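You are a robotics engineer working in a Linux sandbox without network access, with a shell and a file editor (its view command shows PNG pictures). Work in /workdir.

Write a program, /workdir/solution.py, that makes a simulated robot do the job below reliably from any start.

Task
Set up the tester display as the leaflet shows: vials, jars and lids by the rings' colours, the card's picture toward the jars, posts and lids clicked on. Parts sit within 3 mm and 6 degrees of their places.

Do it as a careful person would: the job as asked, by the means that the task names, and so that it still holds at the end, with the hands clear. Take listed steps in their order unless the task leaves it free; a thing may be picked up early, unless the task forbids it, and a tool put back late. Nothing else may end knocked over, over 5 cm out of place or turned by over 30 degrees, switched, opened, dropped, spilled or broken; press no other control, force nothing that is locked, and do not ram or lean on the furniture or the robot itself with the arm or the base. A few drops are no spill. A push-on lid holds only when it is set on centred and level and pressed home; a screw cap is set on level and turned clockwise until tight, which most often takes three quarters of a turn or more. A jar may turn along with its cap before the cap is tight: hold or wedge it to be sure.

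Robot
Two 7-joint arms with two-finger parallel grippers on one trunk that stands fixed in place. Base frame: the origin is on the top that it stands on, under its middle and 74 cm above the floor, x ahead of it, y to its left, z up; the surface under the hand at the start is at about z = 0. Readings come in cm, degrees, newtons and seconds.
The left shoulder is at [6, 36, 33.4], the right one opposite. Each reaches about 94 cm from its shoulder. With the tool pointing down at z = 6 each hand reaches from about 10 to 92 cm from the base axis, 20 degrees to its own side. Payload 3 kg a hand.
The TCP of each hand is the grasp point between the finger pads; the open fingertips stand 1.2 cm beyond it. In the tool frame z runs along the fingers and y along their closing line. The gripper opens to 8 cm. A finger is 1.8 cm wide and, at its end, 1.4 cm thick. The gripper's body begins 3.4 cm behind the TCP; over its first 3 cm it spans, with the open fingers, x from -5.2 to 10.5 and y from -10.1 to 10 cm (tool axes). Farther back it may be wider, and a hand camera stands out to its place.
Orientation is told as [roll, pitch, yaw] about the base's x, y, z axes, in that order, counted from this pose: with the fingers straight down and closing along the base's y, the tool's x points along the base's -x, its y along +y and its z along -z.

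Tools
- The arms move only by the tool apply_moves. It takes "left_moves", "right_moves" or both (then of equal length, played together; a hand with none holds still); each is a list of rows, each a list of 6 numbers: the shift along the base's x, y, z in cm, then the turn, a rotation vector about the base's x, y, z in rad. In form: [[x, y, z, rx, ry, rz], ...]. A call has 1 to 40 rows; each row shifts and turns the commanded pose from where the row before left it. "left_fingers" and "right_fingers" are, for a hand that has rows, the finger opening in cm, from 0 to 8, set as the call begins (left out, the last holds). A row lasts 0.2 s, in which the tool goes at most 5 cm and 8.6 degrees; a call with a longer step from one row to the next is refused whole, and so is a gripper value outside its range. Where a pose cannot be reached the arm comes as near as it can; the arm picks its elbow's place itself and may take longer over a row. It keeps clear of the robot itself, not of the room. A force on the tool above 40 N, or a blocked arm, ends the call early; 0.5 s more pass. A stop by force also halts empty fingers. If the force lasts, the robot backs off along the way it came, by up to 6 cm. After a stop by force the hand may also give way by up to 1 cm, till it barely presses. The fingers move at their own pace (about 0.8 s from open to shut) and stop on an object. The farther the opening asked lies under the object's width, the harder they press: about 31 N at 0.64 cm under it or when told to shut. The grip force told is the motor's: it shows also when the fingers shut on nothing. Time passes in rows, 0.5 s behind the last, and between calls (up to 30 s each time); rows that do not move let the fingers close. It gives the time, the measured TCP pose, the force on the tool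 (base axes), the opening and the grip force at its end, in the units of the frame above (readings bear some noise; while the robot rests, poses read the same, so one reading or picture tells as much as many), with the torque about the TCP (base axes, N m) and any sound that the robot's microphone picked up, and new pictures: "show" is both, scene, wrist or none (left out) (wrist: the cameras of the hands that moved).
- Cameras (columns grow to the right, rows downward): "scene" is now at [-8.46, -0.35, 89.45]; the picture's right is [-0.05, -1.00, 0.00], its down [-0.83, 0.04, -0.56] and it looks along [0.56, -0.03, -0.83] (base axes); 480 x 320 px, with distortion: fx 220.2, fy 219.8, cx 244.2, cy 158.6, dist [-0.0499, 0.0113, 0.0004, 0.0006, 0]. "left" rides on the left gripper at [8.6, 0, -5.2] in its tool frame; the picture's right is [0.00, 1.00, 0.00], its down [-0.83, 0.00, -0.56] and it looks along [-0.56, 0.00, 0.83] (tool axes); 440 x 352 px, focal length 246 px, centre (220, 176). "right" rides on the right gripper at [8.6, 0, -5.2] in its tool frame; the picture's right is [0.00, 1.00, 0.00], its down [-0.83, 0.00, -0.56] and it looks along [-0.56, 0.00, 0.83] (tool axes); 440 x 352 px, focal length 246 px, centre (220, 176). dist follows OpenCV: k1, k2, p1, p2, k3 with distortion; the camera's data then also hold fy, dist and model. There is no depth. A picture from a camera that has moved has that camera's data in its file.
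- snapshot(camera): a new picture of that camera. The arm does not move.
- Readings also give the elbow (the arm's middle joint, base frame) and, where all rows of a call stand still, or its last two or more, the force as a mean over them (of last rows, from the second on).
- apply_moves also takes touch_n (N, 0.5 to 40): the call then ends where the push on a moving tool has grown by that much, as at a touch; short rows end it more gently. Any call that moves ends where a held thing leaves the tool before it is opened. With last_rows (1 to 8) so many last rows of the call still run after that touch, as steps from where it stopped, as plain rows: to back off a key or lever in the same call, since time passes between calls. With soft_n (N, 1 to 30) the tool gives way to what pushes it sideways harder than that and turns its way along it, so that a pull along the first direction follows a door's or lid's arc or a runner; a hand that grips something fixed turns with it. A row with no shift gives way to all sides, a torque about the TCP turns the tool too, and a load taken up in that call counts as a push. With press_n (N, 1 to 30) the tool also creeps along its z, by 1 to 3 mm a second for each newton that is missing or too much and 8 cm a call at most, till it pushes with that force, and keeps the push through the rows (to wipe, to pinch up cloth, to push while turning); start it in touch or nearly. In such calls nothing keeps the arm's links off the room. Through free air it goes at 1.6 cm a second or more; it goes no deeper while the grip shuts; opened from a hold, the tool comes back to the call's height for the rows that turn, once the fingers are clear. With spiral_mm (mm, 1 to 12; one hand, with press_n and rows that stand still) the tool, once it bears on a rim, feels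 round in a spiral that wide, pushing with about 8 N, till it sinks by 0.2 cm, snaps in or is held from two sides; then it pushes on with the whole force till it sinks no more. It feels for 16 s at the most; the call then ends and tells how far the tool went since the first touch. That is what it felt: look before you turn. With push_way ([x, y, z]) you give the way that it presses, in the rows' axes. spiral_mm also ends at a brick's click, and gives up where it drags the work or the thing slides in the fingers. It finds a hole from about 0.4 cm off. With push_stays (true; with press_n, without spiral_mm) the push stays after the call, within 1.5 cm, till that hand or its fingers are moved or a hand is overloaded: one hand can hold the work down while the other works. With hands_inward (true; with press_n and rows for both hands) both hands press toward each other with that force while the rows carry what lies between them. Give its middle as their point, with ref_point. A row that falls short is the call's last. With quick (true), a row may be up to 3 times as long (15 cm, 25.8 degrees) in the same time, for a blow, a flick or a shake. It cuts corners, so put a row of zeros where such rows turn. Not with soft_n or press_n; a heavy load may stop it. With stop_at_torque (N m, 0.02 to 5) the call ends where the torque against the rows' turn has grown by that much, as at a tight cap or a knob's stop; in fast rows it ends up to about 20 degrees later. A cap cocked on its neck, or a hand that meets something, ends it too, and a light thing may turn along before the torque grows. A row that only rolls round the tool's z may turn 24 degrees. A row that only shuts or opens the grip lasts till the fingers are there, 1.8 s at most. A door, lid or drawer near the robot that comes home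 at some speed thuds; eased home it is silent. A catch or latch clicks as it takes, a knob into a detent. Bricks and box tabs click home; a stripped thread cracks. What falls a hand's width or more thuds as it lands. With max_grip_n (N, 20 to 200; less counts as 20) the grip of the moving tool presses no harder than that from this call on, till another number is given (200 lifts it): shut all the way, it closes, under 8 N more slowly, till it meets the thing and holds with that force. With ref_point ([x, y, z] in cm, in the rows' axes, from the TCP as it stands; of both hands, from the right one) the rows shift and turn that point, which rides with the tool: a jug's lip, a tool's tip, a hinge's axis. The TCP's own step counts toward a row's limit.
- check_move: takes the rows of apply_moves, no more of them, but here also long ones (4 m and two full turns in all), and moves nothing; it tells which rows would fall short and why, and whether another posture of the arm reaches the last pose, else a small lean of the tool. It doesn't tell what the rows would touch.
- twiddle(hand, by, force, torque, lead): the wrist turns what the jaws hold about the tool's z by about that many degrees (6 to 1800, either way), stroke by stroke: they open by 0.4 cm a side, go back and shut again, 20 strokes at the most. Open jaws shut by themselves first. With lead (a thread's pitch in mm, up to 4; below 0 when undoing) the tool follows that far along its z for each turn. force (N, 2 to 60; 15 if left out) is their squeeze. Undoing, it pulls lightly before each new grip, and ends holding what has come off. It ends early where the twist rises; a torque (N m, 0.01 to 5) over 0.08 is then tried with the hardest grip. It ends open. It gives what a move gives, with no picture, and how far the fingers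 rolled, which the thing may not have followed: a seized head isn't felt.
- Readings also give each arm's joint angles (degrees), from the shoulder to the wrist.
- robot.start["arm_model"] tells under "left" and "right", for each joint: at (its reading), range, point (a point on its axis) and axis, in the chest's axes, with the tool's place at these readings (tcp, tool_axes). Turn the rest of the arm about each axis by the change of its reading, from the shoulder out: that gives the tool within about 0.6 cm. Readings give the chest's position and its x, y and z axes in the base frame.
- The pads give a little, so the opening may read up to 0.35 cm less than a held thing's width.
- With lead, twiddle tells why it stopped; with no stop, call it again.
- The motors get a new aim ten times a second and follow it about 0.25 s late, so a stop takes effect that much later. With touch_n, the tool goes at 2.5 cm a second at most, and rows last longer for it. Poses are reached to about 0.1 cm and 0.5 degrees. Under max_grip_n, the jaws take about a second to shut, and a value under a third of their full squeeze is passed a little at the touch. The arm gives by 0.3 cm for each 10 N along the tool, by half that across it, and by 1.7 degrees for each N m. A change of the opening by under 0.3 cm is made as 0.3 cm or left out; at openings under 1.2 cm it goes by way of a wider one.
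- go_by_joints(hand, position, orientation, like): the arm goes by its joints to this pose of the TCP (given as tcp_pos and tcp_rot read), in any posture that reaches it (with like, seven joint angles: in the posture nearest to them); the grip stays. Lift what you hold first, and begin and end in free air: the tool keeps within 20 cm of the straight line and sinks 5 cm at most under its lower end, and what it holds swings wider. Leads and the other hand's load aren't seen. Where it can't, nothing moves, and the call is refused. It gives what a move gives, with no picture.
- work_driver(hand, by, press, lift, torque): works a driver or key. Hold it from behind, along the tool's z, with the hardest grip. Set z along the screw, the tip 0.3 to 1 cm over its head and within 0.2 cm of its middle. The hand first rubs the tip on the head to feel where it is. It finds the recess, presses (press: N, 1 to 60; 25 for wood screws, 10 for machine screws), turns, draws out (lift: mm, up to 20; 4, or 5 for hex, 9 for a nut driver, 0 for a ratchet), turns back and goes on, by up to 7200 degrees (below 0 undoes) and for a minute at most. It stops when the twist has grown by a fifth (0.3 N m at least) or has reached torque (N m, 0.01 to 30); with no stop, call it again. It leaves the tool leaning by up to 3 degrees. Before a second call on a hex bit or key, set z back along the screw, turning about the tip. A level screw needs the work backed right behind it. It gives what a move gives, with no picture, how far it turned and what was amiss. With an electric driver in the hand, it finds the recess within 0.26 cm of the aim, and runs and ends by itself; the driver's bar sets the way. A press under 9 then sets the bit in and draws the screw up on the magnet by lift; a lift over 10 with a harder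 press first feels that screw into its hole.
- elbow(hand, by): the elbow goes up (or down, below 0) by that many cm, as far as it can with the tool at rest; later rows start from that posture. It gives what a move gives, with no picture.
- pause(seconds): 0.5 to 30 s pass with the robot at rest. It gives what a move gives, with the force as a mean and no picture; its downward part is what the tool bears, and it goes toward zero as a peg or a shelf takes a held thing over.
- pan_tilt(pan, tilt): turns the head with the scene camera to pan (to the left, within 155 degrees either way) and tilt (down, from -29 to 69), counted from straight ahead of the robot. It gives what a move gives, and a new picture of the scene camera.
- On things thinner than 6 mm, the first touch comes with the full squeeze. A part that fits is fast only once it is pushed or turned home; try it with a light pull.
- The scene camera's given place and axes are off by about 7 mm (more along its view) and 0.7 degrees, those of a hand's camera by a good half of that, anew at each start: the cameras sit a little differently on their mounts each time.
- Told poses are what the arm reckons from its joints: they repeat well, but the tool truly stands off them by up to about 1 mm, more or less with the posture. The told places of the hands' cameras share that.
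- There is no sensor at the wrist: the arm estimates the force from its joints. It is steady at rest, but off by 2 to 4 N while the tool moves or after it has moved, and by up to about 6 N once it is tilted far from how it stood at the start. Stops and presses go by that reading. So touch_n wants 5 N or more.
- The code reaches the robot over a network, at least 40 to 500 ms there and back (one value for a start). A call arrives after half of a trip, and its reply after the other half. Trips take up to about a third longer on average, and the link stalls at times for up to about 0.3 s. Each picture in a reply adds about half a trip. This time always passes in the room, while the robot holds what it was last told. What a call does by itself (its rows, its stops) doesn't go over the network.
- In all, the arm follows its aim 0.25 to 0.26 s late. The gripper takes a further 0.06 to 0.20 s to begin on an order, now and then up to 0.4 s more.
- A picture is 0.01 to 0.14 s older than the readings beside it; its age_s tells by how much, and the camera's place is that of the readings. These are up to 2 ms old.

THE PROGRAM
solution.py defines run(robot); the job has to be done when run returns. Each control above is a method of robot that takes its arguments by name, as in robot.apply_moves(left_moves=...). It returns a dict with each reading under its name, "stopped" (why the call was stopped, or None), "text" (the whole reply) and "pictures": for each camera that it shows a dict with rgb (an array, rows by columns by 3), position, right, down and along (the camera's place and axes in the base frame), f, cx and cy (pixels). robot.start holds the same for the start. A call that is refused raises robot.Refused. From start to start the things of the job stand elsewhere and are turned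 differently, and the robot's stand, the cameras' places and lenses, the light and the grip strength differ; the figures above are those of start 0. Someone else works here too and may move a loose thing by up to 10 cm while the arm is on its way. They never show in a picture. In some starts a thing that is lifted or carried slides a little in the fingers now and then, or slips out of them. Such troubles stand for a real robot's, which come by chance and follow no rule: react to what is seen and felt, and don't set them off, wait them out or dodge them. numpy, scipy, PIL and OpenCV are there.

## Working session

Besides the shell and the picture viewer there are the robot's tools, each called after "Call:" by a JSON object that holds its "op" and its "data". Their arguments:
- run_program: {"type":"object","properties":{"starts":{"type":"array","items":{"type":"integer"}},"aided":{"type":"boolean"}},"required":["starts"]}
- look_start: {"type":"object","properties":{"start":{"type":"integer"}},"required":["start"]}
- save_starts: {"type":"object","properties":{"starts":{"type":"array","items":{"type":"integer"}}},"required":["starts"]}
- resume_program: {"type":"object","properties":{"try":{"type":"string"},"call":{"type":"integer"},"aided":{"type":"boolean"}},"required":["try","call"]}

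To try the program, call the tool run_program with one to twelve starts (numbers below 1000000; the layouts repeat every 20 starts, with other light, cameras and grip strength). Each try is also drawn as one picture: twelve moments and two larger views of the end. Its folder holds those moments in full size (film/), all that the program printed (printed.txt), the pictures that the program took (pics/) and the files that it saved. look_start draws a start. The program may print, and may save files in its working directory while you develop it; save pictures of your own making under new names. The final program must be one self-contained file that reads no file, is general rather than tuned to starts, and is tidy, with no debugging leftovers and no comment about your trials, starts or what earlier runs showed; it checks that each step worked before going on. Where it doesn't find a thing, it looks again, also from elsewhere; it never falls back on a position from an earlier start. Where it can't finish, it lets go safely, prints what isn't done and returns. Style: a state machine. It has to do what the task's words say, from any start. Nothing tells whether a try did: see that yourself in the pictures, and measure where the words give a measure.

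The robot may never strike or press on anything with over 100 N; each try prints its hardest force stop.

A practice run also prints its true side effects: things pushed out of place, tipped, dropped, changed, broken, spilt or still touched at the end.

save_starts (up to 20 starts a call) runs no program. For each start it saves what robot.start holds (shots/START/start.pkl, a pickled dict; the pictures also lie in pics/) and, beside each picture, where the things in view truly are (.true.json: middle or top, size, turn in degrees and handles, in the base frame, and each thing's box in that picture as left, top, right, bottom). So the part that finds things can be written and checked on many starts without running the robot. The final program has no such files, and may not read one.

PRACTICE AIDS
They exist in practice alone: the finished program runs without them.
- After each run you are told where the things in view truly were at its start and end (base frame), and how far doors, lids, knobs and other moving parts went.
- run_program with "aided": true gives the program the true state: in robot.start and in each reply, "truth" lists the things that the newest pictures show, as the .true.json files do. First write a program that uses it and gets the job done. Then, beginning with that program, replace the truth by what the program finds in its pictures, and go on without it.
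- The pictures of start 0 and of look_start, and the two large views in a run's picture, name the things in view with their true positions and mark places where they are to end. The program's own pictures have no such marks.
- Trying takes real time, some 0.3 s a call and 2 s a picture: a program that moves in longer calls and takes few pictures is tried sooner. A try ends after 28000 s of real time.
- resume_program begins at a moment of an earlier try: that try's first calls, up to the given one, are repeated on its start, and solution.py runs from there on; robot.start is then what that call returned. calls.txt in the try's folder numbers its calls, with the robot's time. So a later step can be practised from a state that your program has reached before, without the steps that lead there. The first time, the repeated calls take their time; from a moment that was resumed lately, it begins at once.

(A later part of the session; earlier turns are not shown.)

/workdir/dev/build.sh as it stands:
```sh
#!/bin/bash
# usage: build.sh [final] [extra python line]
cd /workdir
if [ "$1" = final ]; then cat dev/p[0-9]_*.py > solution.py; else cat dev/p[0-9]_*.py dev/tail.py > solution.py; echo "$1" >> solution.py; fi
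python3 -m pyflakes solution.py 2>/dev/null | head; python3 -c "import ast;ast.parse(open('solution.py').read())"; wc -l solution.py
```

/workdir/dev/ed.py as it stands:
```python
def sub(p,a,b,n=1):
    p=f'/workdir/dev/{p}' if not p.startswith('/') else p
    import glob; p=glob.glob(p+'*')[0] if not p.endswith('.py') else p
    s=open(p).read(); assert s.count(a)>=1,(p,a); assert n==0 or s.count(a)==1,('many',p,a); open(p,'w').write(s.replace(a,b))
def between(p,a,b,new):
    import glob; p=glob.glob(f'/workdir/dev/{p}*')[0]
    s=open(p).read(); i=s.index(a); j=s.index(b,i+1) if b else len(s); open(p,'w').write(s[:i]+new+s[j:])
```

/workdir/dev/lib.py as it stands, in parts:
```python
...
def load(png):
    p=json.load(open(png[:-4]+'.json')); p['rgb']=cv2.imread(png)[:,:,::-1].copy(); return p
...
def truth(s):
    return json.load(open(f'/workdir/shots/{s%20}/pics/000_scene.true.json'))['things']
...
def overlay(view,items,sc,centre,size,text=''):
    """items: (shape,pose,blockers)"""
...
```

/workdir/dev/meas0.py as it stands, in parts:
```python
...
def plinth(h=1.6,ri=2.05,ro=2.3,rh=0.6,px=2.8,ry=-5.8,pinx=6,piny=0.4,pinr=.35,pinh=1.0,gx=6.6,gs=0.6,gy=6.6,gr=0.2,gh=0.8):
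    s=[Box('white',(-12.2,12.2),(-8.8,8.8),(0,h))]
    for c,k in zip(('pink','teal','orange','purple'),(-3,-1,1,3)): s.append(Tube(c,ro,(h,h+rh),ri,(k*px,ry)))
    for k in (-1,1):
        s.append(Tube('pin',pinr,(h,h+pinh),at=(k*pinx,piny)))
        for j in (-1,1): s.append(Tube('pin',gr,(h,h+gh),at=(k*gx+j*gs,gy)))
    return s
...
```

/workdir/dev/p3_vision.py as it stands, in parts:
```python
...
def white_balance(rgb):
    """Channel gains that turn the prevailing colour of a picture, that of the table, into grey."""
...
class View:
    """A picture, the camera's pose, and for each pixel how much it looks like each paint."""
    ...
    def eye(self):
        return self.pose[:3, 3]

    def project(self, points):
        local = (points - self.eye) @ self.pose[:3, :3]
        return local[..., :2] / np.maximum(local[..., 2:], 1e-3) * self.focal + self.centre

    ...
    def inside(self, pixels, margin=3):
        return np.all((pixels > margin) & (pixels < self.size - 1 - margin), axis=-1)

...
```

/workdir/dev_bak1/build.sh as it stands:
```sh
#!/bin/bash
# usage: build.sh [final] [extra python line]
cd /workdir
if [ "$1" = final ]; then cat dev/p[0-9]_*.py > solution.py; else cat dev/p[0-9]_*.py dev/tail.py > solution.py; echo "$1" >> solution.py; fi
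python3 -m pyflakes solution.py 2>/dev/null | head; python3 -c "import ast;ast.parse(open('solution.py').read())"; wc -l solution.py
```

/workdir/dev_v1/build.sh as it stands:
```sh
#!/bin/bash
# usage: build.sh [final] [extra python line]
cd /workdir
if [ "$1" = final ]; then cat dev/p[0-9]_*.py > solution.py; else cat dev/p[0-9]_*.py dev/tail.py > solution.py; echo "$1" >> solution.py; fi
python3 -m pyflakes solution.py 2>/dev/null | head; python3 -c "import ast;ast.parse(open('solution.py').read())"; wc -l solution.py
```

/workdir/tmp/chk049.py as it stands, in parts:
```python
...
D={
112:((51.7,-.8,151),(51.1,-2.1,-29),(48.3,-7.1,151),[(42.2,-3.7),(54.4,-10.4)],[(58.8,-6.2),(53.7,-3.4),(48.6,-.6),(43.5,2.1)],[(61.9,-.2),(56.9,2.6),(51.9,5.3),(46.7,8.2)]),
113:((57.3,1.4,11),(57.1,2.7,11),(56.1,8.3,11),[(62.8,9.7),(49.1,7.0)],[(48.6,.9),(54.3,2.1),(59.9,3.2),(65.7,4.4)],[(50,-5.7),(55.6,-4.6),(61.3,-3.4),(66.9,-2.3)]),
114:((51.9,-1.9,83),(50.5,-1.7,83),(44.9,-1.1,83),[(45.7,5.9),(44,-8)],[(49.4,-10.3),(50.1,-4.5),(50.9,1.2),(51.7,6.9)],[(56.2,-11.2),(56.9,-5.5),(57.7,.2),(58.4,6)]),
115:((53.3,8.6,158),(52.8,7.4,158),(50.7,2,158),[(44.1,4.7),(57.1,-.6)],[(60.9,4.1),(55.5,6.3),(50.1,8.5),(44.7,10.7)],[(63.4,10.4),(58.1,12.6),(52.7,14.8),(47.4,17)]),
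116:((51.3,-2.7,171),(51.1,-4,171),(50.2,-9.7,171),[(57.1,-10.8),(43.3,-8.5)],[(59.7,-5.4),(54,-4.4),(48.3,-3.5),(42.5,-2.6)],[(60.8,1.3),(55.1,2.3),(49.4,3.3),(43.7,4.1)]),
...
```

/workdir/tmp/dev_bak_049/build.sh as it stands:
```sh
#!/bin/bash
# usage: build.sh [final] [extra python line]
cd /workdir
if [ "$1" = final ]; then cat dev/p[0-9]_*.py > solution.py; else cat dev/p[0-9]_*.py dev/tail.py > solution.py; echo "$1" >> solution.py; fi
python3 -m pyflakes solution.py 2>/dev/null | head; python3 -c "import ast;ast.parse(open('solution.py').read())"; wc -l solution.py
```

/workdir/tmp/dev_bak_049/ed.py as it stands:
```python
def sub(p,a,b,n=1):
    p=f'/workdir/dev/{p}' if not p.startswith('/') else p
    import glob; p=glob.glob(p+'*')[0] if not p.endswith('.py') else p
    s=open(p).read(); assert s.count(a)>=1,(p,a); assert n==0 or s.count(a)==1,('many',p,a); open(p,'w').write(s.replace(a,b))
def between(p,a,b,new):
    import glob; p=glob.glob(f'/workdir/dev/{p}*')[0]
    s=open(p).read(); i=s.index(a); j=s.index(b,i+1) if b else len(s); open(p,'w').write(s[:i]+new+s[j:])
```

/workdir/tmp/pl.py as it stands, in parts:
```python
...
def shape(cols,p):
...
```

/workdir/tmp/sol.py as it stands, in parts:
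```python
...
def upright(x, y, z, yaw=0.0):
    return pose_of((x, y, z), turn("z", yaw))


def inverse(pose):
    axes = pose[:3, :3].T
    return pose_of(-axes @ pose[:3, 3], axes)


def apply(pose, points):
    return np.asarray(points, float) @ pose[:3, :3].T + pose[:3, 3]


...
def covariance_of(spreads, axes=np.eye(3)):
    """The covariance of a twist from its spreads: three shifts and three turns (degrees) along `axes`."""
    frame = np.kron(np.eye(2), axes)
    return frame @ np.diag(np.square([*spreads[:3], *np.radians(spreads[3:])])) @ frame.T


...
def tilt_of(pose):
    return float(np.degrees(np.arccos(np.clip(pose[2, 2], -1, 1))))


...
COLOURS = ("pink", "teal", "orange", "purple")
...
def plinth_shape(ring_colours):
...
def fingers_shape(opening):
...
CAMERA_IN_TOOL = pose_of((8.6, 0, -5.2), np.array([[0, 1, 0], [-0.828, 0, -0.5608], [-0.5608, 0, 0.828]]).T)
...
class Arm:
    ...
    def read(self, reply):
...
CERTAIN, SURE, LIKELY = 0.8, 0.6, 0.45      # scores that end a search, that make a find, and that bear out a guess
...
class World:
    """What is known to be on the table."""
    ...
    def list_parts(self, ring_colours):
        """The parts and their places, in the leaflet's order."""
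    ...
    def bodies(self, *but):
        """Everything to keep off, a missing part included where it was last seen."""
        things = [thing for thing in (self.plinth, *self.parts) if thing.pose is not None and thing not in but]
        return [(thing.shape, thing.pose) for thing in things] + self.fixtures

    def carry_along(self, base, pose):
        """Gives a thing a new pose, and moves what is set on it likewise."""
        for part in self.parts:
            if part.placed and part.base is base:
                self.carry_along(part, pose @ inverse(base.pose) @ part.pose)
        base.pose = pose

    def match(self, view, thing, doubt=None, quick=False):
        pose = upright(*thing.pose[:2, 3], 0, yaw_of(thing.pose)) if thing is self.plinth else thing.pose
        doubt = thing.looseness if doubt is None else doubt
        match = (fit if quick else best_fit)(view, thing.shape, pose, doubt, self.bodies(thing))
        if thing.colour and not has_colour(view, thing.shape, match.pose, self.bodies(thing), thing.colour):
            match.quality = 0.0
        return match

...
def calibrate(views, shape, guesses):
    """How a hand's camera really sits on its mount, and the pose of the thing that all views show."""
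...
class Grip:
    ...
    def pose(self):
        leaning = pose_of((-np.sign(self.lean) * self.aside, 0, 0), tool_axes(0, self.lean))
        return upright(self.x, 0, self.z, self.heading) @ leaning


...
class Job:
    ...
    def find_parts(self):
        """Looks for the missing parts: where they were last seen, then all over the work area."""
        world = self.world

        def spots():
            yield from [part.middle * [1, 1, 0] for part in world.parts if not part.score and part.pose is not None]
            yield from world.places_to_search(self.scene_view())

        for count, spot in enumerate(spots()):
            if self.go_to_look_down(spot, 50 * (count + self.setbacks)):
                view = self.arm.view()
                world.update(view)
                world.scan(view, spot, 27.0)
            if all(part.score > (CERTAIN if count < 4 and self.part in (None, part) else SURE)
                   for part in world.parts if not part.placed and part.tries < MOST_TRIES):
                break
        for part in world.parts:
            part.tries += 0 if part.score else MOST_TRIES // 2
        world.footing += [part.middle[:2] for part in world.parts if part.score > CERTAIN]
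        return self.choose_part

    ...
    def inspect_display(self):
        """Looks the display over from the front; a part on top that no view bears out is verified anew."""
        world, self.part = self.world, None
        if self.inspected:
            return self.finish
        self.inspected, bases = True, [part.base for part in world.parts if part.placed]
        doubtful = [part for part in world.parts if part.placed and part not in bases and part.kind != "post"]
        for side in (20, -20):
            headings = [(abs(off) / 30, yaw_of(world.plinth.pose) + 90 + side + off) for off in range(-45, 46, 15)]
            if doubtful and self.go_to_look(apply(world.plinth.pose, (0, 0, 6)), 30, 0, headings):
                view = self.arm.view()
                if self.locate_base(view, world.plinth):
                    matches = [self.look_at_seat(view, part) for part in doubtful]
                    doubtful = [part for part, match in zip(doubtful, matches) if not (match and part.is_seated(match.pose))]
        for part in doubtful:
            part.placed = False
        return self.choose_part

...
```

View /workdir/tmp/a.png

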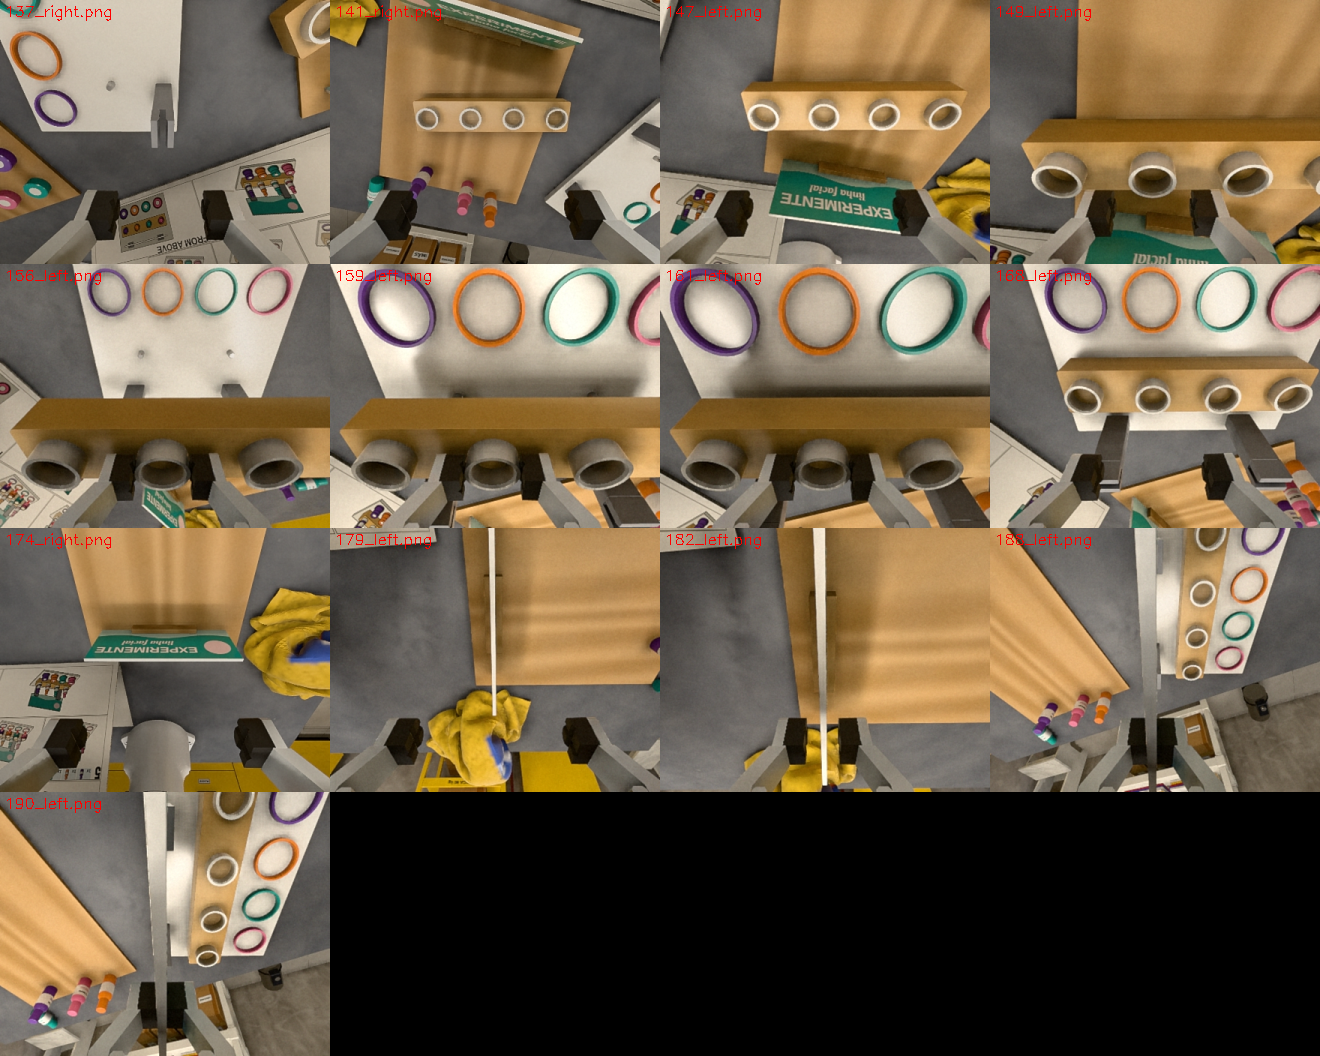

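```bash
cd /workdir/dev && cat > tcard2.py <<'E'
from lib import *
import sys
exec(open('/workdir/tmp/chk049.py').read().split('C=(-8.7')[0])
def setup(s,run='049'):
    d=f'/workdir/runs/{run}_start{s}/pics/'; pics=[f for f in sorted(glob.glob(d+'*.png')) if '/000_' not in f and 'scene' not in f]
    P0=[t for t in truth(s) if 'plinth' in t['name']][0]; P0=upright(*P0['centre'][:2],0,P0['yaw'])
    cam={}
    for c in ('left','right'):
        ps_=[load(f) for f in pics if c in f][:4]; g=white_balance(np.hstack([p['rgb'] for p in ps_]))
        vs=[View(p,g) for p in ps_]
        for v in vs: v.blockers=[(fingers_shape(8),v.told@inverse(CAMERA_IN_TOOL))]
        try: cam[c]=g,calibrate(vs,plinth_shape(COLOURS),[P0])[0]
        except Trouble: cam[c]=g,np.eye(4)
    def view(f):
        v=View(load(f),*cam['left' if 'left' in f else 'right']); v.blockers=[(fingers_shape(8),v.told@inverse(CAMERA_IN_TOOL))]; return v
    return pics,view
if __name__=='__main__':
  for s in map(int,sys.argv[1:]):
    P,R,K,posts,V,J=D[s]; pl=upright(*P[:2],0,P[2]); pics,view=setup(s)
    mid=np.mean(posts,axis=0)
    print(s,'true along: vs plinth %.2f vs posts %.2f'%(apply(inverse(pl),(*K[:2],0))[0],((np.array(K[:2])-mid)@pl[:2,0])))
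    w=World([]); w.plinth.pose=pl; w.plinth.score=1; w.list_parts(list(COLOURS))
    for p in w.parts[:4]: p.pose=pl@p.seat; p.placed=True
    card=w.parts[3]
    for f in pics[20:]:
        v=view(f); e=apply(inverse(pl),v.eye)
        if not (e[1]<-2 and abs(e[0])<22 and 20<np.linalg.norm(v.eye-card.middle)<40 and v.inside(v.project(apply(card.pose,card.shape.skin))).mean()>0.9): continue
        m=w.match(v,w.plinth)
        if m.quality<LIKELY: continue
        w.carry_along(w.plinth,m.pose)
        c=w.match(v,card,covariance_of((0.3,0.3,0.2,2,2,3)))
        if c.quality>0.6: print('    ',os.path.basename(f),'eye',e.round(),f'plinth q{m.quality:.2f} v{m.in_view:.2f} sd{np.sqrt(np.trace(m.covariance[:2,:2])):.2f} card q{c.quality:.2f} v{c.in_view:.2f}',apply(inverse(m.pose@card.seat),c.pose[:3,3]),'tilt %.1f'%tilt_of(m.pose))
        w.carry_along(w.plinth,pl)
E
(python3 tcard2.py 119 113 112 114 115 116 > /workdir/tmp/o1 2>&1 & python3 tcard2.py 117 118 120 121 122 123 > /workdir/tmp/o2 2>&1; wait); cat /workdir/tmp/o1 /workdir/tmp/o2 | cut -c1-150 | awk '/true/{n=0} {n++; if(n<7)print}'
```

```text
119 true along: vs plinth -0.30 vs posts -0.23
     243_right.png eye [-15.  -6.  28.] plinth q0.98 v0.65 sd0.18 card q0.74 v0.95 [-0.05  0.04  0.03] tilt 0.2
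     256_right.png eye [-15.  -6.  21.] plinth q0.97 v0.65 sd0.16 card q0.78 v0.87 [-0.07  0.01  0.14] tilt 0.2
     269_right.png eye [ 8. -8. 28.] plinth q1.00 v0.13 sd0.17 card q0.86 v0.83 [-0.13  0.01  0.13] tilt 0.1
     293_right.png eye [ 0. -7. 28.] plinth q0.87 v0.19 sd0.16 card q0.83 v1.00 [-0.1   0.01  0.12] tilt 0.1
     514_left.png eye [  5. -14.  32.] plinth q0.68 v0.79 sd0.20 card q0.99 v1.00 [-0.2   0.06  0.11] tilt 0.1
113 true along: vs plinth 0.14 vs posts 0.14
     229_right.png eye [-3. -7. 30.] plinth q1.00 v0.81 sd0.17 card q0.95 v0.86 [ 0.12 -0.07  0.14] tilt 0.2
     293_right.png eye [-14.  -6.  21.] plinth q0.98 v0.66 sd0.16 card q0.80 v0.82 [ 0.19 -0.11  0.23] tilt 0.2
     506_right.png eye [  5. -14.  32.] plinth q0.72 v0.79 sd0.20 card q1.00 v1.00 [0.12 0.05 0.09] tilt 0.1
112 true along: vs plinth -0.08 vs posts -0.02
     231_right.png eye [-15.  -7.  21.] plinth q0.98 v0.68 sd0.16 card q0.73 v0.83 [0.   0.04 0.08] tilt 0.1
     245_left.png eye [ 2. -8. 28.] plinth q0.99 v0.24 sd0.16 card q0.83 v1.00 [-0.04  0.01  0.12] tilt 0.1
     296_right.png eye [-3. -9. 28.] plinth q0.97 v0.29 sd0.17 card q0.82 v1.00 [-0.03  0.01  0.13] tilt 0.0
     515_left.png eye [  5. -14.  32.] plinth q0.70 v0.79 sd0.20 card q0.98 v1.00 [-0.03  0.12  0.11] tilt 0.0
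114 true along: vs plinth -0.06 vs posts -0.04
     256_right.png eye [-11.  -8.  22.] plinth q0.94 v0.39 sd0.15 card q0.76 v0.51 [0.02 0.07 0.05] tilt 0.1
     478_left.png eye [ 15. -13.  20.] plinth q0.57 v0.80 sd0.17 card q0.71 v0.79 [-0.02 -0.03  0.03] tilt 0.1
     499_right.png eye [  5. -14.  33.] plinth q0.69 v0.78 sd0.20 card q0.98 v0.94 [-0.    0.04  0.07] tilt 0.1
115 true along: vs plinth -0.06 vs posts -0.11
     211_right.png eye [-15.  -7.  29.] plinth q0.98 v0.66 sd0.19 card q0.83 v0.89 [-0.08  0.05  0.02] tilt 0.1
     224_right.png eye [-15.  -7.  21.] plinth q0.98 v0.70 sd0.16 card q0.76 v0.82 [-0.06  0.06  0.12] tilt 0.1
     265_left.png eye [ 2. -8. 29.] plinth q0.93 v0.26 sd0.17 card q0.84 v1.00 [-0.12  0.08  0.1 ] tilt 0.1
     290_right.png eye [-5. -8. 28.] plinth q0.99 v0.34 sd0.17 card q0.85 v1.00 [-0.14  0.02  0.09] tilt 0.1
     517_left.png eye [  5. -14.  33.] plinth q0.66 v0.79 sd0.20 card q0.99 v0.95 [-0.12  0.18  0.07] tilt 0.0
116 true along: vs plinth -0.01 vs posts -0.01
     217_left.png eye [ 2. -8. 30.] plinth q0.99 v0.18 sd0.17 card q0.98 v1.00 [-0.02  0.06  0.09] tilt 0.0
     255_right.png eye [-16.  -5.  21.] plinth q0.98 v0.74 sd0.16 card q0.82 v0.90 [0.08 0.15 0.04] tilt 0.1
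     501_left.png eye [  5. -14.  33.] plinth q0.73 v0.78 sd0.20 card q1.00 v0.94 [-0.02  0.11  0.08] tilt 0.1
117 true along: vs plinth 0.02 vs posts 0.05
     527_right.png eye [  5. -15.  33.] plinth q0.71 v0.79 sd0.20 card q1.00 v0.92 [0.02 0.13 0.08] tilt 0.1
118 true along: vs plinth 0.05 vs posts 0.04
     340_right.png eye [15. -6. 22.] plinth q0.98 v0.74 sd0.17 card q0.82 v0.90 [0.01 0.06 0.1 ] tilt 0.1
     353_right.png eye [-3. -8. 29.] plinth q0.96 v0.27 sd0.17 card q0.85 v1.00 [0.06 0.06 0.1 ] tilt 0.1
     443_right.png eye [ -9. -14.  23.] plinth q0.70 v0.81 sd0.17 card q0.82 v0.79 [0.08 0.07 0.12] tilt 0.1
     560_right.png eye [  5. -14.  33.] plinth q0.71 v0.78 sd0.20 card q1.00 v0.95 [0.03 0.1  0.05] tilt 0.1
120 true along: vs plinth 0.00 vs posts -0.02
     245_right.png eye [-15.  -6.  21.] plinth q1.00 v0.70 sd0.16 card q0.75 v0.90 [0.06 0.07 0.06] tilt 0.2
     271_right.png eye [10. -5. 38.] plinth q0.99 v0.79 sd0.21 card q0.99 v0.81 [-0.06  0.07  0.1 ] tilt 0.0
     394_left.png eye [ -7. -13.  22.] plinth q0.77 v0.80 sd0.16 card q0.63 v0.82 [ 0.   -0.09  0.08] tilt 0.1
     536_right.png eye [  5. -14.  33.] plinth q0.71 v0.79 sd0.20 card q1.00 v1.00 [0.   0.02 0.09] tilt 0.1
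121 true along: vs plinth -0.02 vs posts -0.05
     210_right.png eye [-14.  -6.  29.] plinth q0.99 v0.64 sd0.19 card q0.77 v0.94 [0.01 0.06 0.04] tilt 0.2
     223_right.png eye [-14.  -6.  22.] plinth q0.98 v0.68 sd0.16 card q0.79 v0.85 [0.03 0.01 0.18] tilt 0.2
     260_right.png eye [ 3. -8. 28.] plinth q0.92 v0.18 sd0.17 card q0.84 v1.00 [-0.04  0.04  0.13] tilt 0.1
     284_right.png eye [-5. -8. 28.] plinth q0.99 v0.30 sd0.17 card q0.83 v1.00 [-0.07  0.04  0.12] tilt 0.0
     498_left.png eye [  5. -14.  32.] plinth q0.73 v0.80 sd0.20 card q1.00 v1.00 [-0.02  0.08  0.13] tilt 0.0
122 true along: vs plinth -0.08 vs posts 0.00
     243_right.png eye [-10.  -8.  29.] plinth q1.00 v0.28 sd0.18 card q0.99 v0.96 [0.07 0.16 0.02] tilt 0.1
     267_right.png eye [ 7. -8. 28.] plinth q0.99 v0.17 sd0.17 card q0.88 v0.81 [-0.03  0.08  0.16] tilt 0.1
     293_right.png eye [ 2. -8. 28.] plinth q0.94 v0.21 sd0.17 card q0.86 v1.00 [-0.03 -0.01  0.09] tilt 0.1
     510_left.png eye [  5. -14.  32.] plinth q0.64 v0.79 sd0.20 card q0.99 v1.00 [-0.04  0.14  0.07] tilt 0.1
123 true along: vs plinth 0.03 vs posts 0.00
     216_left.png eye [ 3. -8. 29.] plinth q1.00 v0.26 sd0.17 card q1.00 v1.00 [-0.02  0.05  0.12] tilt 0.1
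     243_right.png eye [-16.  -5.  28.] plinth q0.99 v0.69 sd0.19 card q0.63 v1.00 [-0.02  0.06  0.05] tilt 0.1
     253_right.png eye [-16.  -5.  21.] plinth q0.99 v0.75 sd0.16 card q0.80 v0.81 [0.05 0.15 0.04] tilt 0.1
     267_right.png eye [16. -5. 28.] plinth q0.98 v0.69 sd0.19 card q0.72 v1.00 [-0.06  0.08  0.08] tilt 0.0
     277_right.png eye [16. -5. 21.] plinth q0.99 v0.75 sd0.16 card q0.79 v0.77 [-0.07  0.13  0.04] tilt 0.1
```

```bash
cd /workdir/dev && python3 - <<'E'
from tcard2 import *
s=119
P,R,K,posts,V,J=D[s]; pl=upright(*P[:2],0,P[2]); pics,view=setup(s)
w=World([]); w.plinth.pose=pl; w.plinth.score=1; w.list_parts(list(COLOURS))
for p in w.parts[:4]: p.pose=pl@p.seat; p.placed=True
card=w.parts[3]; ims=[]
for n in ('200_left','514_left'):
    v=view(f'/workdir/runs/049_start119/pics/{n}.png'); print(apply(inverse(pl),v.eye))
    m=w.match(v,w.plinth); w.carry_along(w.plinth,m.pose)
    c=w.match(v,card,covariance_of((0.3,0.3,0.2,2,2,3)))
    print(n,m.quality,m.in_view,ps(m.pose),c.quality,c.in_view,apply(inverse(m.pose@card.seat),c.pose[:3,3]))
    ims.append(overlay(v,[(card.shape,c.pose,w.bodies(card)),(w.plinth.shape,m.pose,w.bodies(w.plinth))],2,(220,150),(760,560)))
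cv2.imwrite('/workdir/tmp/a.png',np.hstack(ims))
E
sed -n 188,203p /workdir/runs/049_start119/calls.txt | tr '\n' ';'
```

```text
[-0.81 -1.7  35.66]
200_left 0.992525587523756 0.6489859594383776 (53.49,-7.14,-0.03) y154.5 t0.1 0.9974186403710841 1.0 [-0.09  0.03  0.1 ]
[  5.13 -14.28  32.3 ]
514_left 0.6781550360649686 0.7845394736842105 (53.02,-7.06,-0.05) y155.5 t0.1 0.9923502989386105 0.9968354430379747 [-0.2   0.06  0.11]
188 381.5 s apply_moves;189 381.8 s snapshot;190 383.4 s apply_moves;191 384.4 s apply_moves;192 386.9 s apply_moves;193 388.5 s apply_moves;194 390.2 s apply_moves;195 390.5 s snapshot;196 395.7 s apply_moves;197 398.5 s go_by_joints;198 400.2 s apply_moves;199 400.5 s snapshot;200 402.8 s apply_moves;201 403.0 s snapshot;202 406.1 s apply_moves;203 407.4 s apply_moves;
```

View /workdir/tmp/a.png

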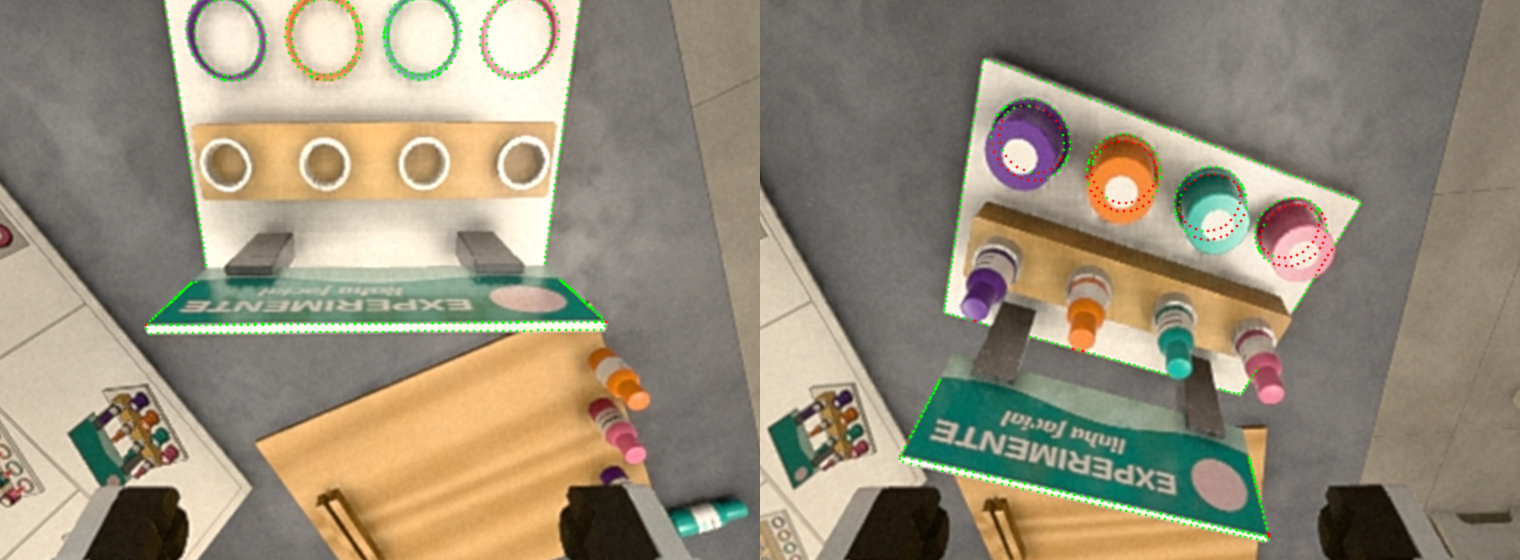

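```bash
cd /workdir/dev && python3 - <<'E'
from tcard2 import *
s=119
P,R,K,posts,V,J=D[s]; pl=upright(*P[:2],0,P[2]); pics,view=setup(s)
w=World([]); w.plinth.pose=pl; w.plinth.score=1; w.list_parts(list(COLOURS))
for p in w.parts[:4]: p.pose=pl@p.seat; p.placed=True
card=w.parts[3]
for f in pics:
    n=int(os.path.basename(f)[:3])
    if n<195: continue
    v=view(f); m=w.match(v,w.plinth)
    if m.quality<0.55 or m.in_view<0.2: continue
    w.carry_along(w.plinth,m.pose)
    c=w.match(v,card,covariance_of((0.3,0.3,0.2,2,2,3)))
    print(os.path.basename(f),f'q{m.quality:.2f} v{m.in_view:.2f}',ps(m.pose), f'card q{c.quality:.2f} v{c.in_view:.2f} {apply(inverse(m.pose@card.seat),c.pose[:3,3])}' if c.quality>.6 and c.in_view>.6 else '')
E
```

```text
200_left.png q0.99 v0.65 (53.49,-7.14,-0.03) y154.5 t0.1 card q1.00 v1.00 [-0.09  0.03  0.1 ]
218_right.png q1.00 v0.78 (53.32,-7.06,0.00) y154.5 t0.1 card q0.96 v0.91 [-0.1   0.01  0.06]
235_right.png q0.97 v0.45 (53.35,-7.13,0.02) y154.5 t0.2 
237_right.png q0.64 v0.30 (53.27,-7.08,-0.02) y154.7 t0.1 
243_right.png q0.99 v0.63 (53.32,-7.03,-0.01) y154.6 t0.2 card q0.74 v0.95 [-0.05  0.04  0.03]
246_right.png q0.95 v0.55 (53.26,-7.06,0.00) y154.4 t0.2 
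248_right.png q0.90 v0.53 (53.29,-7.05,-0.00) y154.4 t0.2 
256_right.png q0.98 v0.63 (53.28,-7.04,-0.04) y154.5 t0.2 card q0.79 v0.87 [-0.06  0.01  0.14]
271_right.png q0.94 v0.27 (53.27,-7.06,-0.00) y154.5 t0.2 
274_right.png q0.94 v0.25 (53.28,-7.07,0.03) y154.5 t0.2 
280_right.png q0.92 v0.25 (53.28,-7.08,-0.04) y154.5 t0.1 
286_right.png q0.93 v0.25 (53.28,-7.01,-0.08) y154.5 t0.2 
295_right.png q0.90 v0.32 (53.29,-7.07,-0.01) y154.5 t0.2 
297_right.png q0.91 v0.31 (53.29,-7.07,0.00) y154.5 t0.2 
303_right.png q0.89 v0.26 (53.28,-7.06,-0.03) y154.5 t0.2 
309_left.png q0.99 v0.68 (53.42,-7.13,0.02) y154.5 t0.1 
311_left.png q0.92 v0.56 (53.42,-7.12,0.08) y154.6 t0.1 
317_left.png q0.95 v0.58 (53.43,-7.17,0.00) y154.5 t0.2 
319_left.png q0.91 v0.49 (53.43,-7.17,0.03) y154.5 t0.3 
322_left.png q0.76 v0.47 (53.44,-7.16,0.03) y154.5 t0.3 
330_left.png q0.86 v0.60 (53.32,-7.10,0.00) y154.8 t0.2 
335_left.png q0.89 v0.60 (53.33,-7.16,-0.01) y154.9 t0.1 
337_left.png q0.90 v0.44 (53.33,-7.13,0.04) y155.1 t0.2 
343_left.png q0.86 v0.76 (53.31,-7.11,-0.01) y154.8 t0.1 
345_left.png q0.75 v0.65 (53.31,-7.11,0.02) y154.7 t0.2 
351_left.png q0.78 v0.80 (53.30,-7.11,-0.00) y154.8 t0.1 
356_left.png q0.74 v0.66 (53.31,-7.12,-0.03) y154.8 t0.1 
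364_left.png q0.74 v0.65 (53.35,-7.11,0.02) y154.9 t0.2 
366_left.png q0.65 v0.58 (53.32,-7.10,0.04) y154.9 t0.2 
368_left.png q0.57 v0.52 (53.34,-7.11,0.04) y154.9 t0.2 
374_left.png q0.65 v0.66 (53.35,-7.10,0.03) y154.8 t0.2 
379_left.png q0.63 v0.55 (53.33,-7.10,-0.04) y154.8 t0.1 
381_left.png q0.87 v0.37 (53.30,-7.06,0.03) y154.6 t0.1 
387_left.png q0.65 v0.78 (53.30,-7.11,-0.02) y154.8 t0.1 
389_left.png q0.59 v0.51 (53.35,-7.09,0.04) y154.8 t0.1 
398_left.png q0.55 v0.80 (52.99,-6.99,-0.04) y155.4 t0.1 
402_left.png q0.64 v0.58 (52.98,-6.99,0.05) y155.3 t0.1 
404_left.png q0.61 v0.34 (52.98,-6.92,0.08) y155.2 t0.1 
410_left.png q0.57 v0.63 (53.03,-6.99,0.03) y155.4 t0.2 
424_left.png q0.62 v0.64 (53.02,-6.99,0.03) y155.4 t0.2 
453_left.png q0.59 v0.74 (52.99,-6.99,0.00) y155.3 t0.2 
458_left.png q0.67 v0.41 (53.01,-7.00,0.02) y155.2 t0.0 
482_left.png q0.58 v0.81 (52.98,-7.02,0.00) y155.5 t0.1 
497_right.png q0.57 v0.68 (52.84,-6.92,0.01) y155.4 t0.1 
499_right.png q0.60 v0.64 (52.85,-6.92,0.01) y155.4 t0.1 
514_left.png q0.68 v0.79 (53.02,-7.06,-0.05) y155.5 t0.1 card q0.99 v1.00 [-0.2   0.06  0.11]
```

```bash
cd /workdir/dev && grep -n snapshot /workdir/runs/049_start119/calls.txt | awk -F'[: ]' '{printf "%s ",$2}' | fold -w 200; echo; sed -n '296,312p' /workdir/runs/049_start119/calls.txt | tr '\n' ';'; echo; sed -n '350,368p' /workdir/runs/049_start119/calls.txt | tr '\n' ';'; python3 - <<'E'
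from lib import *
d='/workdir/runs/049_start119/pics/'
ims=[cv2.imread(d+n+'_left.png') for n in ('319','322','330','387','389','398')]
cv2.imwrite('/workdir/tmp/a.png',np.vstack([np.hstack(ims[:3]),np.hstack(ims[3:])]))
E
```

```text
5 8 12 16 20 25 29 33 37 40 43 48 52 56 61 65 67 73 75 77 88 93 95 101 103 112 116 121 123 129 131 133 139 144 149 151 157 159 168 173 175 181 184 187 189 195 199 201 207 209 211 219 223 225 231 233 2
35 241 245 247 253 255 257 263 268 270 276 278 280 288 292 294 300 302 308 312 314 320 322 324 330 334 336 342 344 352 356 358 364 366 377 381 383 389 391 393 405 409 411 417 419 421 432 437 439 445 4
47 449 458 463 
296 598.3 s apply_moves;297 599.9 s apply_moves;298 601.2 s apply_moves;299 603.8 s apply_moves;300 604.0 s snapshot;301 607.5 s apply_moves;302 607.7 s snapshot;303 609.7 s apply_moves;304 610.6 s apply_moves;305 612.9 s apply_moves;306 614.2 s apply_moves;307 615.8 s apply_moves;308 616.1 s snapshot;309 624.5 s apply_moves;310 626.5 s go_by_joints;311 628.5 s apply_moves;312 628.8 s snapshot;
350 707.2 s apply_moves;351 708.8 s apply_moves;352 709.1 s snapshot;353 722.4 s apply_moves;354 725.2 s go_by_joints;355 727.1 s apply_moves;356 727.4 s snapshot;357 730.4 s apply_moves;358 730.7 s snapshot;359 732.8 s apply_moves;360 734.6 s apply_moves;361 736.1 s apply_moves;362 737.6 s apply_moves;363 739.4 s apply_moves;364 739.6 s snapshot;365 743.0 s apply_moves;366 743.2 s snapshot;367 744.6 s apply_moves;368 745.6 s apply_moves;
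```

View /workdir/tmp/a.png

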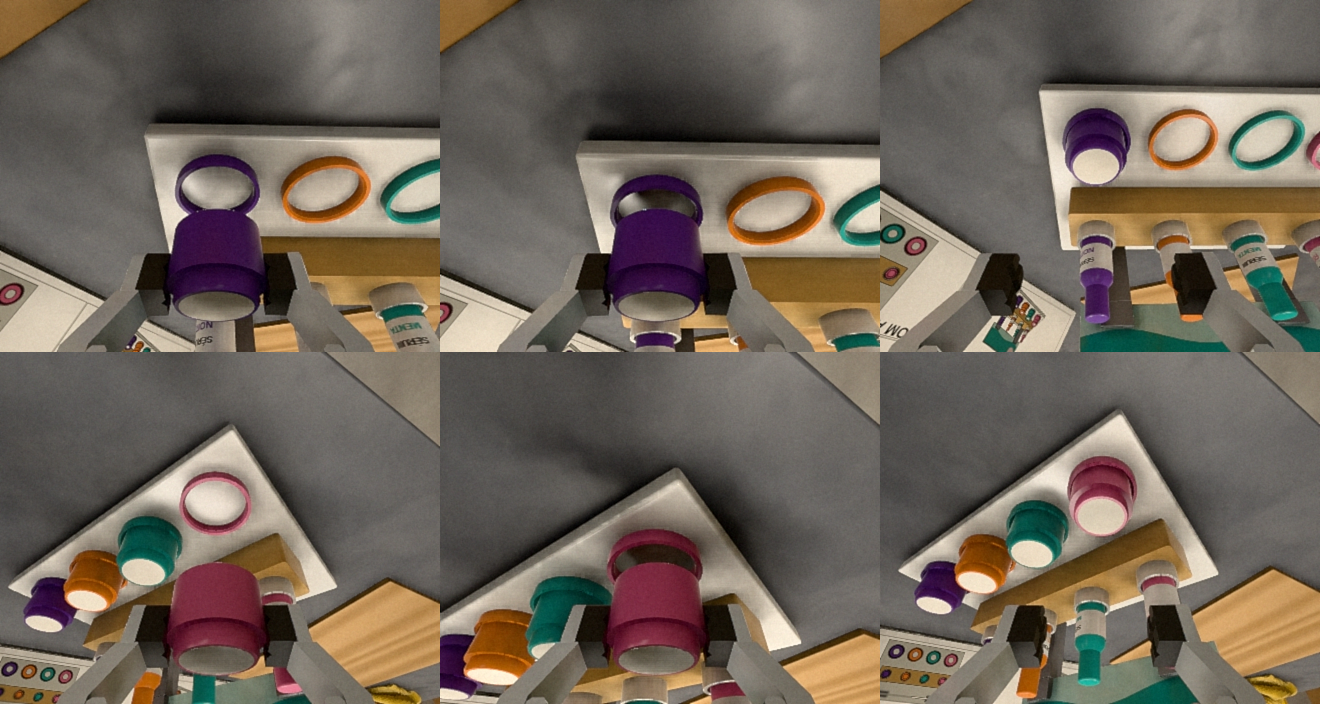

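```bash
cd /workdir/dev && python3 - <<'E'
from ed import *
sub('p7','''        """Looks the display over from the front; a part on top that no view bears out is verified anew."""''',
'''        """Looks the display over; a part on top that no view bears out is verified anew, as is the card, which may slide."""''')
sub('p7','''if part.placed and part not in bases and part.kind != "post"]''','''if part.placed and part not in bases and part.colour]''')
sub('p7','''        for part in doubtful:
            part.placed = False
        return self.choose_part''','''        for part in world.parts:
            part.placed = part not in doubtful and part.kind != "card"
        return self.choose_part''')
E
./build.sh "_STOP=lambda job,name: job.setbacks>=5"
```

```text
2346 solution.py
```

Call:
{"op": "run_program", "data": {"starts": [100], "aided": false}}

```text
start 100: the program ran to its end; ended at 881 s after 475 calls; force stops 0; side effects: none; picture: runs/050_start100/film.png
truly, at the start (base frame, cm): display plinth middle [55.2, -2.2, 1.3], turned -70.0 degrees; display riser middle [48.0, -27.7, 2.6], turned 134.0 degrees; header card middle [36.2, -32.5, 4.8], turned 90.0 degrees; pink serum vial middle [67.5, -27.8, 3.2], turned 174.0 degrees; pink cream jar middle [68.4, 22.5, 1.6], turned -172.0 degrees; teal serum vial middle [58.1, -44.6, 3.8], turned -179.0 degrees; teal cream jar middle [61.7, 28.4, 2.2], turned -111.0 degrees; orange serum vial middle [67.3, -22.3, 1.1], turned 96.0 degrees; orange cream jar middle [52.0, 20.5, 2.2], turned 90.0 degrees; purple serum vial middle [66.9, -34.3, 3.2], turned -44.0 degrees; purple cream jar middle [52.0, 27.7, 2.2], turned 90.0 degrees; card post middle [41.0, 35.5, 4.6], turned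 90.0 degrees; card post middle [52.0, 35.5, 4.6], turned 90.0 degrees; pink jar lid middle [38.0, 27.7, 1.3], turned 90.0 degrees; teal jar lid middle [38.0, 20.5, 1.3], turned 90.0 degrees; orange jar lid middle [45.0, 27.7, 1.3], turned 90.0 degrees
truly, at the end (base frame, cm): display plinth middle [55.2, -2.2, 1.3], turned -70.0 degrees; display riser middle [56.5, -1.7, 3.4], turned 110.0 degrees; header card middle [61.8, 0.2, 11.8], turned -70.0 degrees; pink serum vial middle [53.6, 6.5, 7.4], turned -156.0 degrees; pink cream jar middle [47.0, 4.1, 3.0], turned 157.0 degrees; teal serum vial middle [55.5, 1.0, 7.4], turned -134.0 degrees; teal cream jar middle [49.0, -1.4, 3.0], turned -85.0 degrees; orange serum vial middle [57.5, -4.5, 7.4], turned 77.0 degrees; orange cream jar middle [51.1, -6.9, 3.0], turned 60.0 degrees; purple serum vial middle [59.3, -10.0, 7.4], turned -44.0 degrees; purple cream jar middle [53.0, -12.4, 3.0], turned 62.0 degrees; card post middle [64.2, -6.4, 5.4], turned 110.0 degrees; card post middle [59.5, 6.7, 5.4], turned 110.0 degrees; pink jar lid middle [47.0, 4.1, 4.5], turned 74.0 degrees; teal jar lid middle [49.0, -1.4, 4.5], turned 45.0 degrees; orange jar lid middle [51.1, -6.9, 4.5], turned 60.0 degrees
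post: set
post: set
riser: set
card: set
teal vial: set
purple vial: set
pink vial: set
orange vial: set
purple jar: set
orange jar: set
pink jar: set
teal jar: set
purple lid: set
pink lid: set
teal lid: set
orange lid: set
card: set
The display is set up.
calls 475 pics 111 sim 881s real 1090s
```

```bash
cd /workdir/dev && python3 - <<'E'
from lib import *
d='/workdir/runs/048_start100/pics/'
fs=[f for f in sorted(glob.glob(d+'*.png')) if 135<int(os.path.basename(f)[:3])<290]
print(len(fs)); ims=[]
for f in fs[:30]:
    im=cv2.imread(f); im=cv2.resize(im,(264,211),interpolation=cv2.INTER_AREA); cv2.putText(im,os.path.basename(f),(4,16),0,0.5,(0,0,255),1); ims.append(im)
while len(ims)%6: ims.append(0*ims[0])
cv2.imwrite('/workdir/tmp/a.png',np.vstack([np.hstack(ims[i:i+6]) for i in range(0,len(ims),6)]))
E
grep -v "apply_moves$\|snapshot$\|go_by_joints$" /workdir/runs/048_start100/calls.txt | head
```

```text
32
```

View /workdir/tmp/a.png

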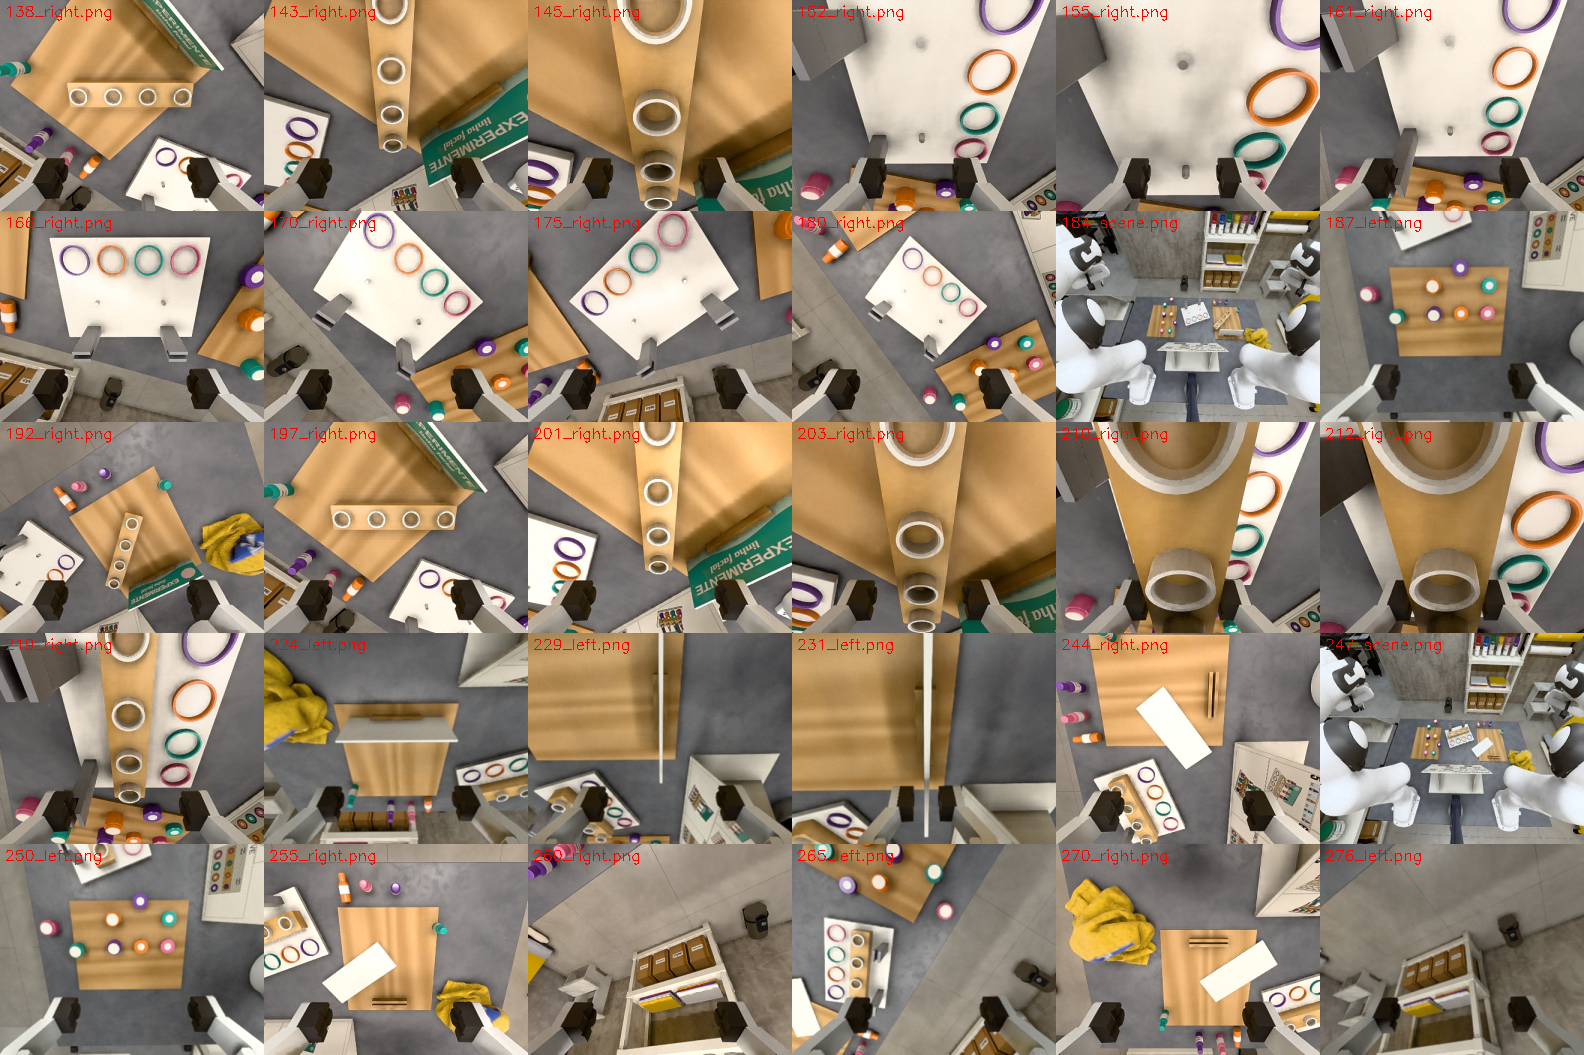

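```bash
cd /workdir && python3 - <<'E'
import glob,os
calls=[l.split() for l in open('runs/048_start100/calls.txt')]
snaps=[c for c in calls if c[-1] in('snapshot','pan_tilt')]
pics=[os.path.basename(f) for f in sorted(glob.glob('runs/048_start100/pics/*.png')) if '/000_' not in f]
for c,p in zip(snaps,pics):
    if 135<int(p[:3])<165: print(c,p)
E
sed -n '120,142p' runs/048_start100/calls.txt | tr '\n' ';'
cat > solution.py <<'E'
def run(robot):
    print(robot.start.get("text"))
E
```

```text
['114', '206.1', 's', 'snapshot'] 138_right.png
['118', '212.9', 's', 'snapshot'] 143_right.png
['120', '215.1', 's', 'snapshot'] 145_right.png
['126', '223.9', 's', 'snapshot'] 152_right.png
['128', '232.0', 's', 'snapshot'] 155_right.png
['134', '243.8', 's', 'snapshot'] 161_right.png
120 215.1 s snapshot;121 217.9 s apply_moves;122 219.0 s apply_moves;123 220.2 s apply_moves;124 221.2 s apply_moves;125 223.8 s apply_moves;126 223.9 s snapshot;127 231.9 s apply_moves;128 232.0 s snapshot;129 238.1 s apply_moves;130 238.9 s apply_moves;131 240.9 s apply_moves;132 242.1 s apply_moves;133 243.7 s apply_moves;134 243.8 s snapshot;135 246.2 s apply_moves;136 249.0 s go_by_joints;137 250.4 s apply_moves;138 250.5 s snapshot;139 252.4 s apply_moves;140 254.1 s go_by_joints;141 255.4 s apply_moves;142 255.5 s snapshot;
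```

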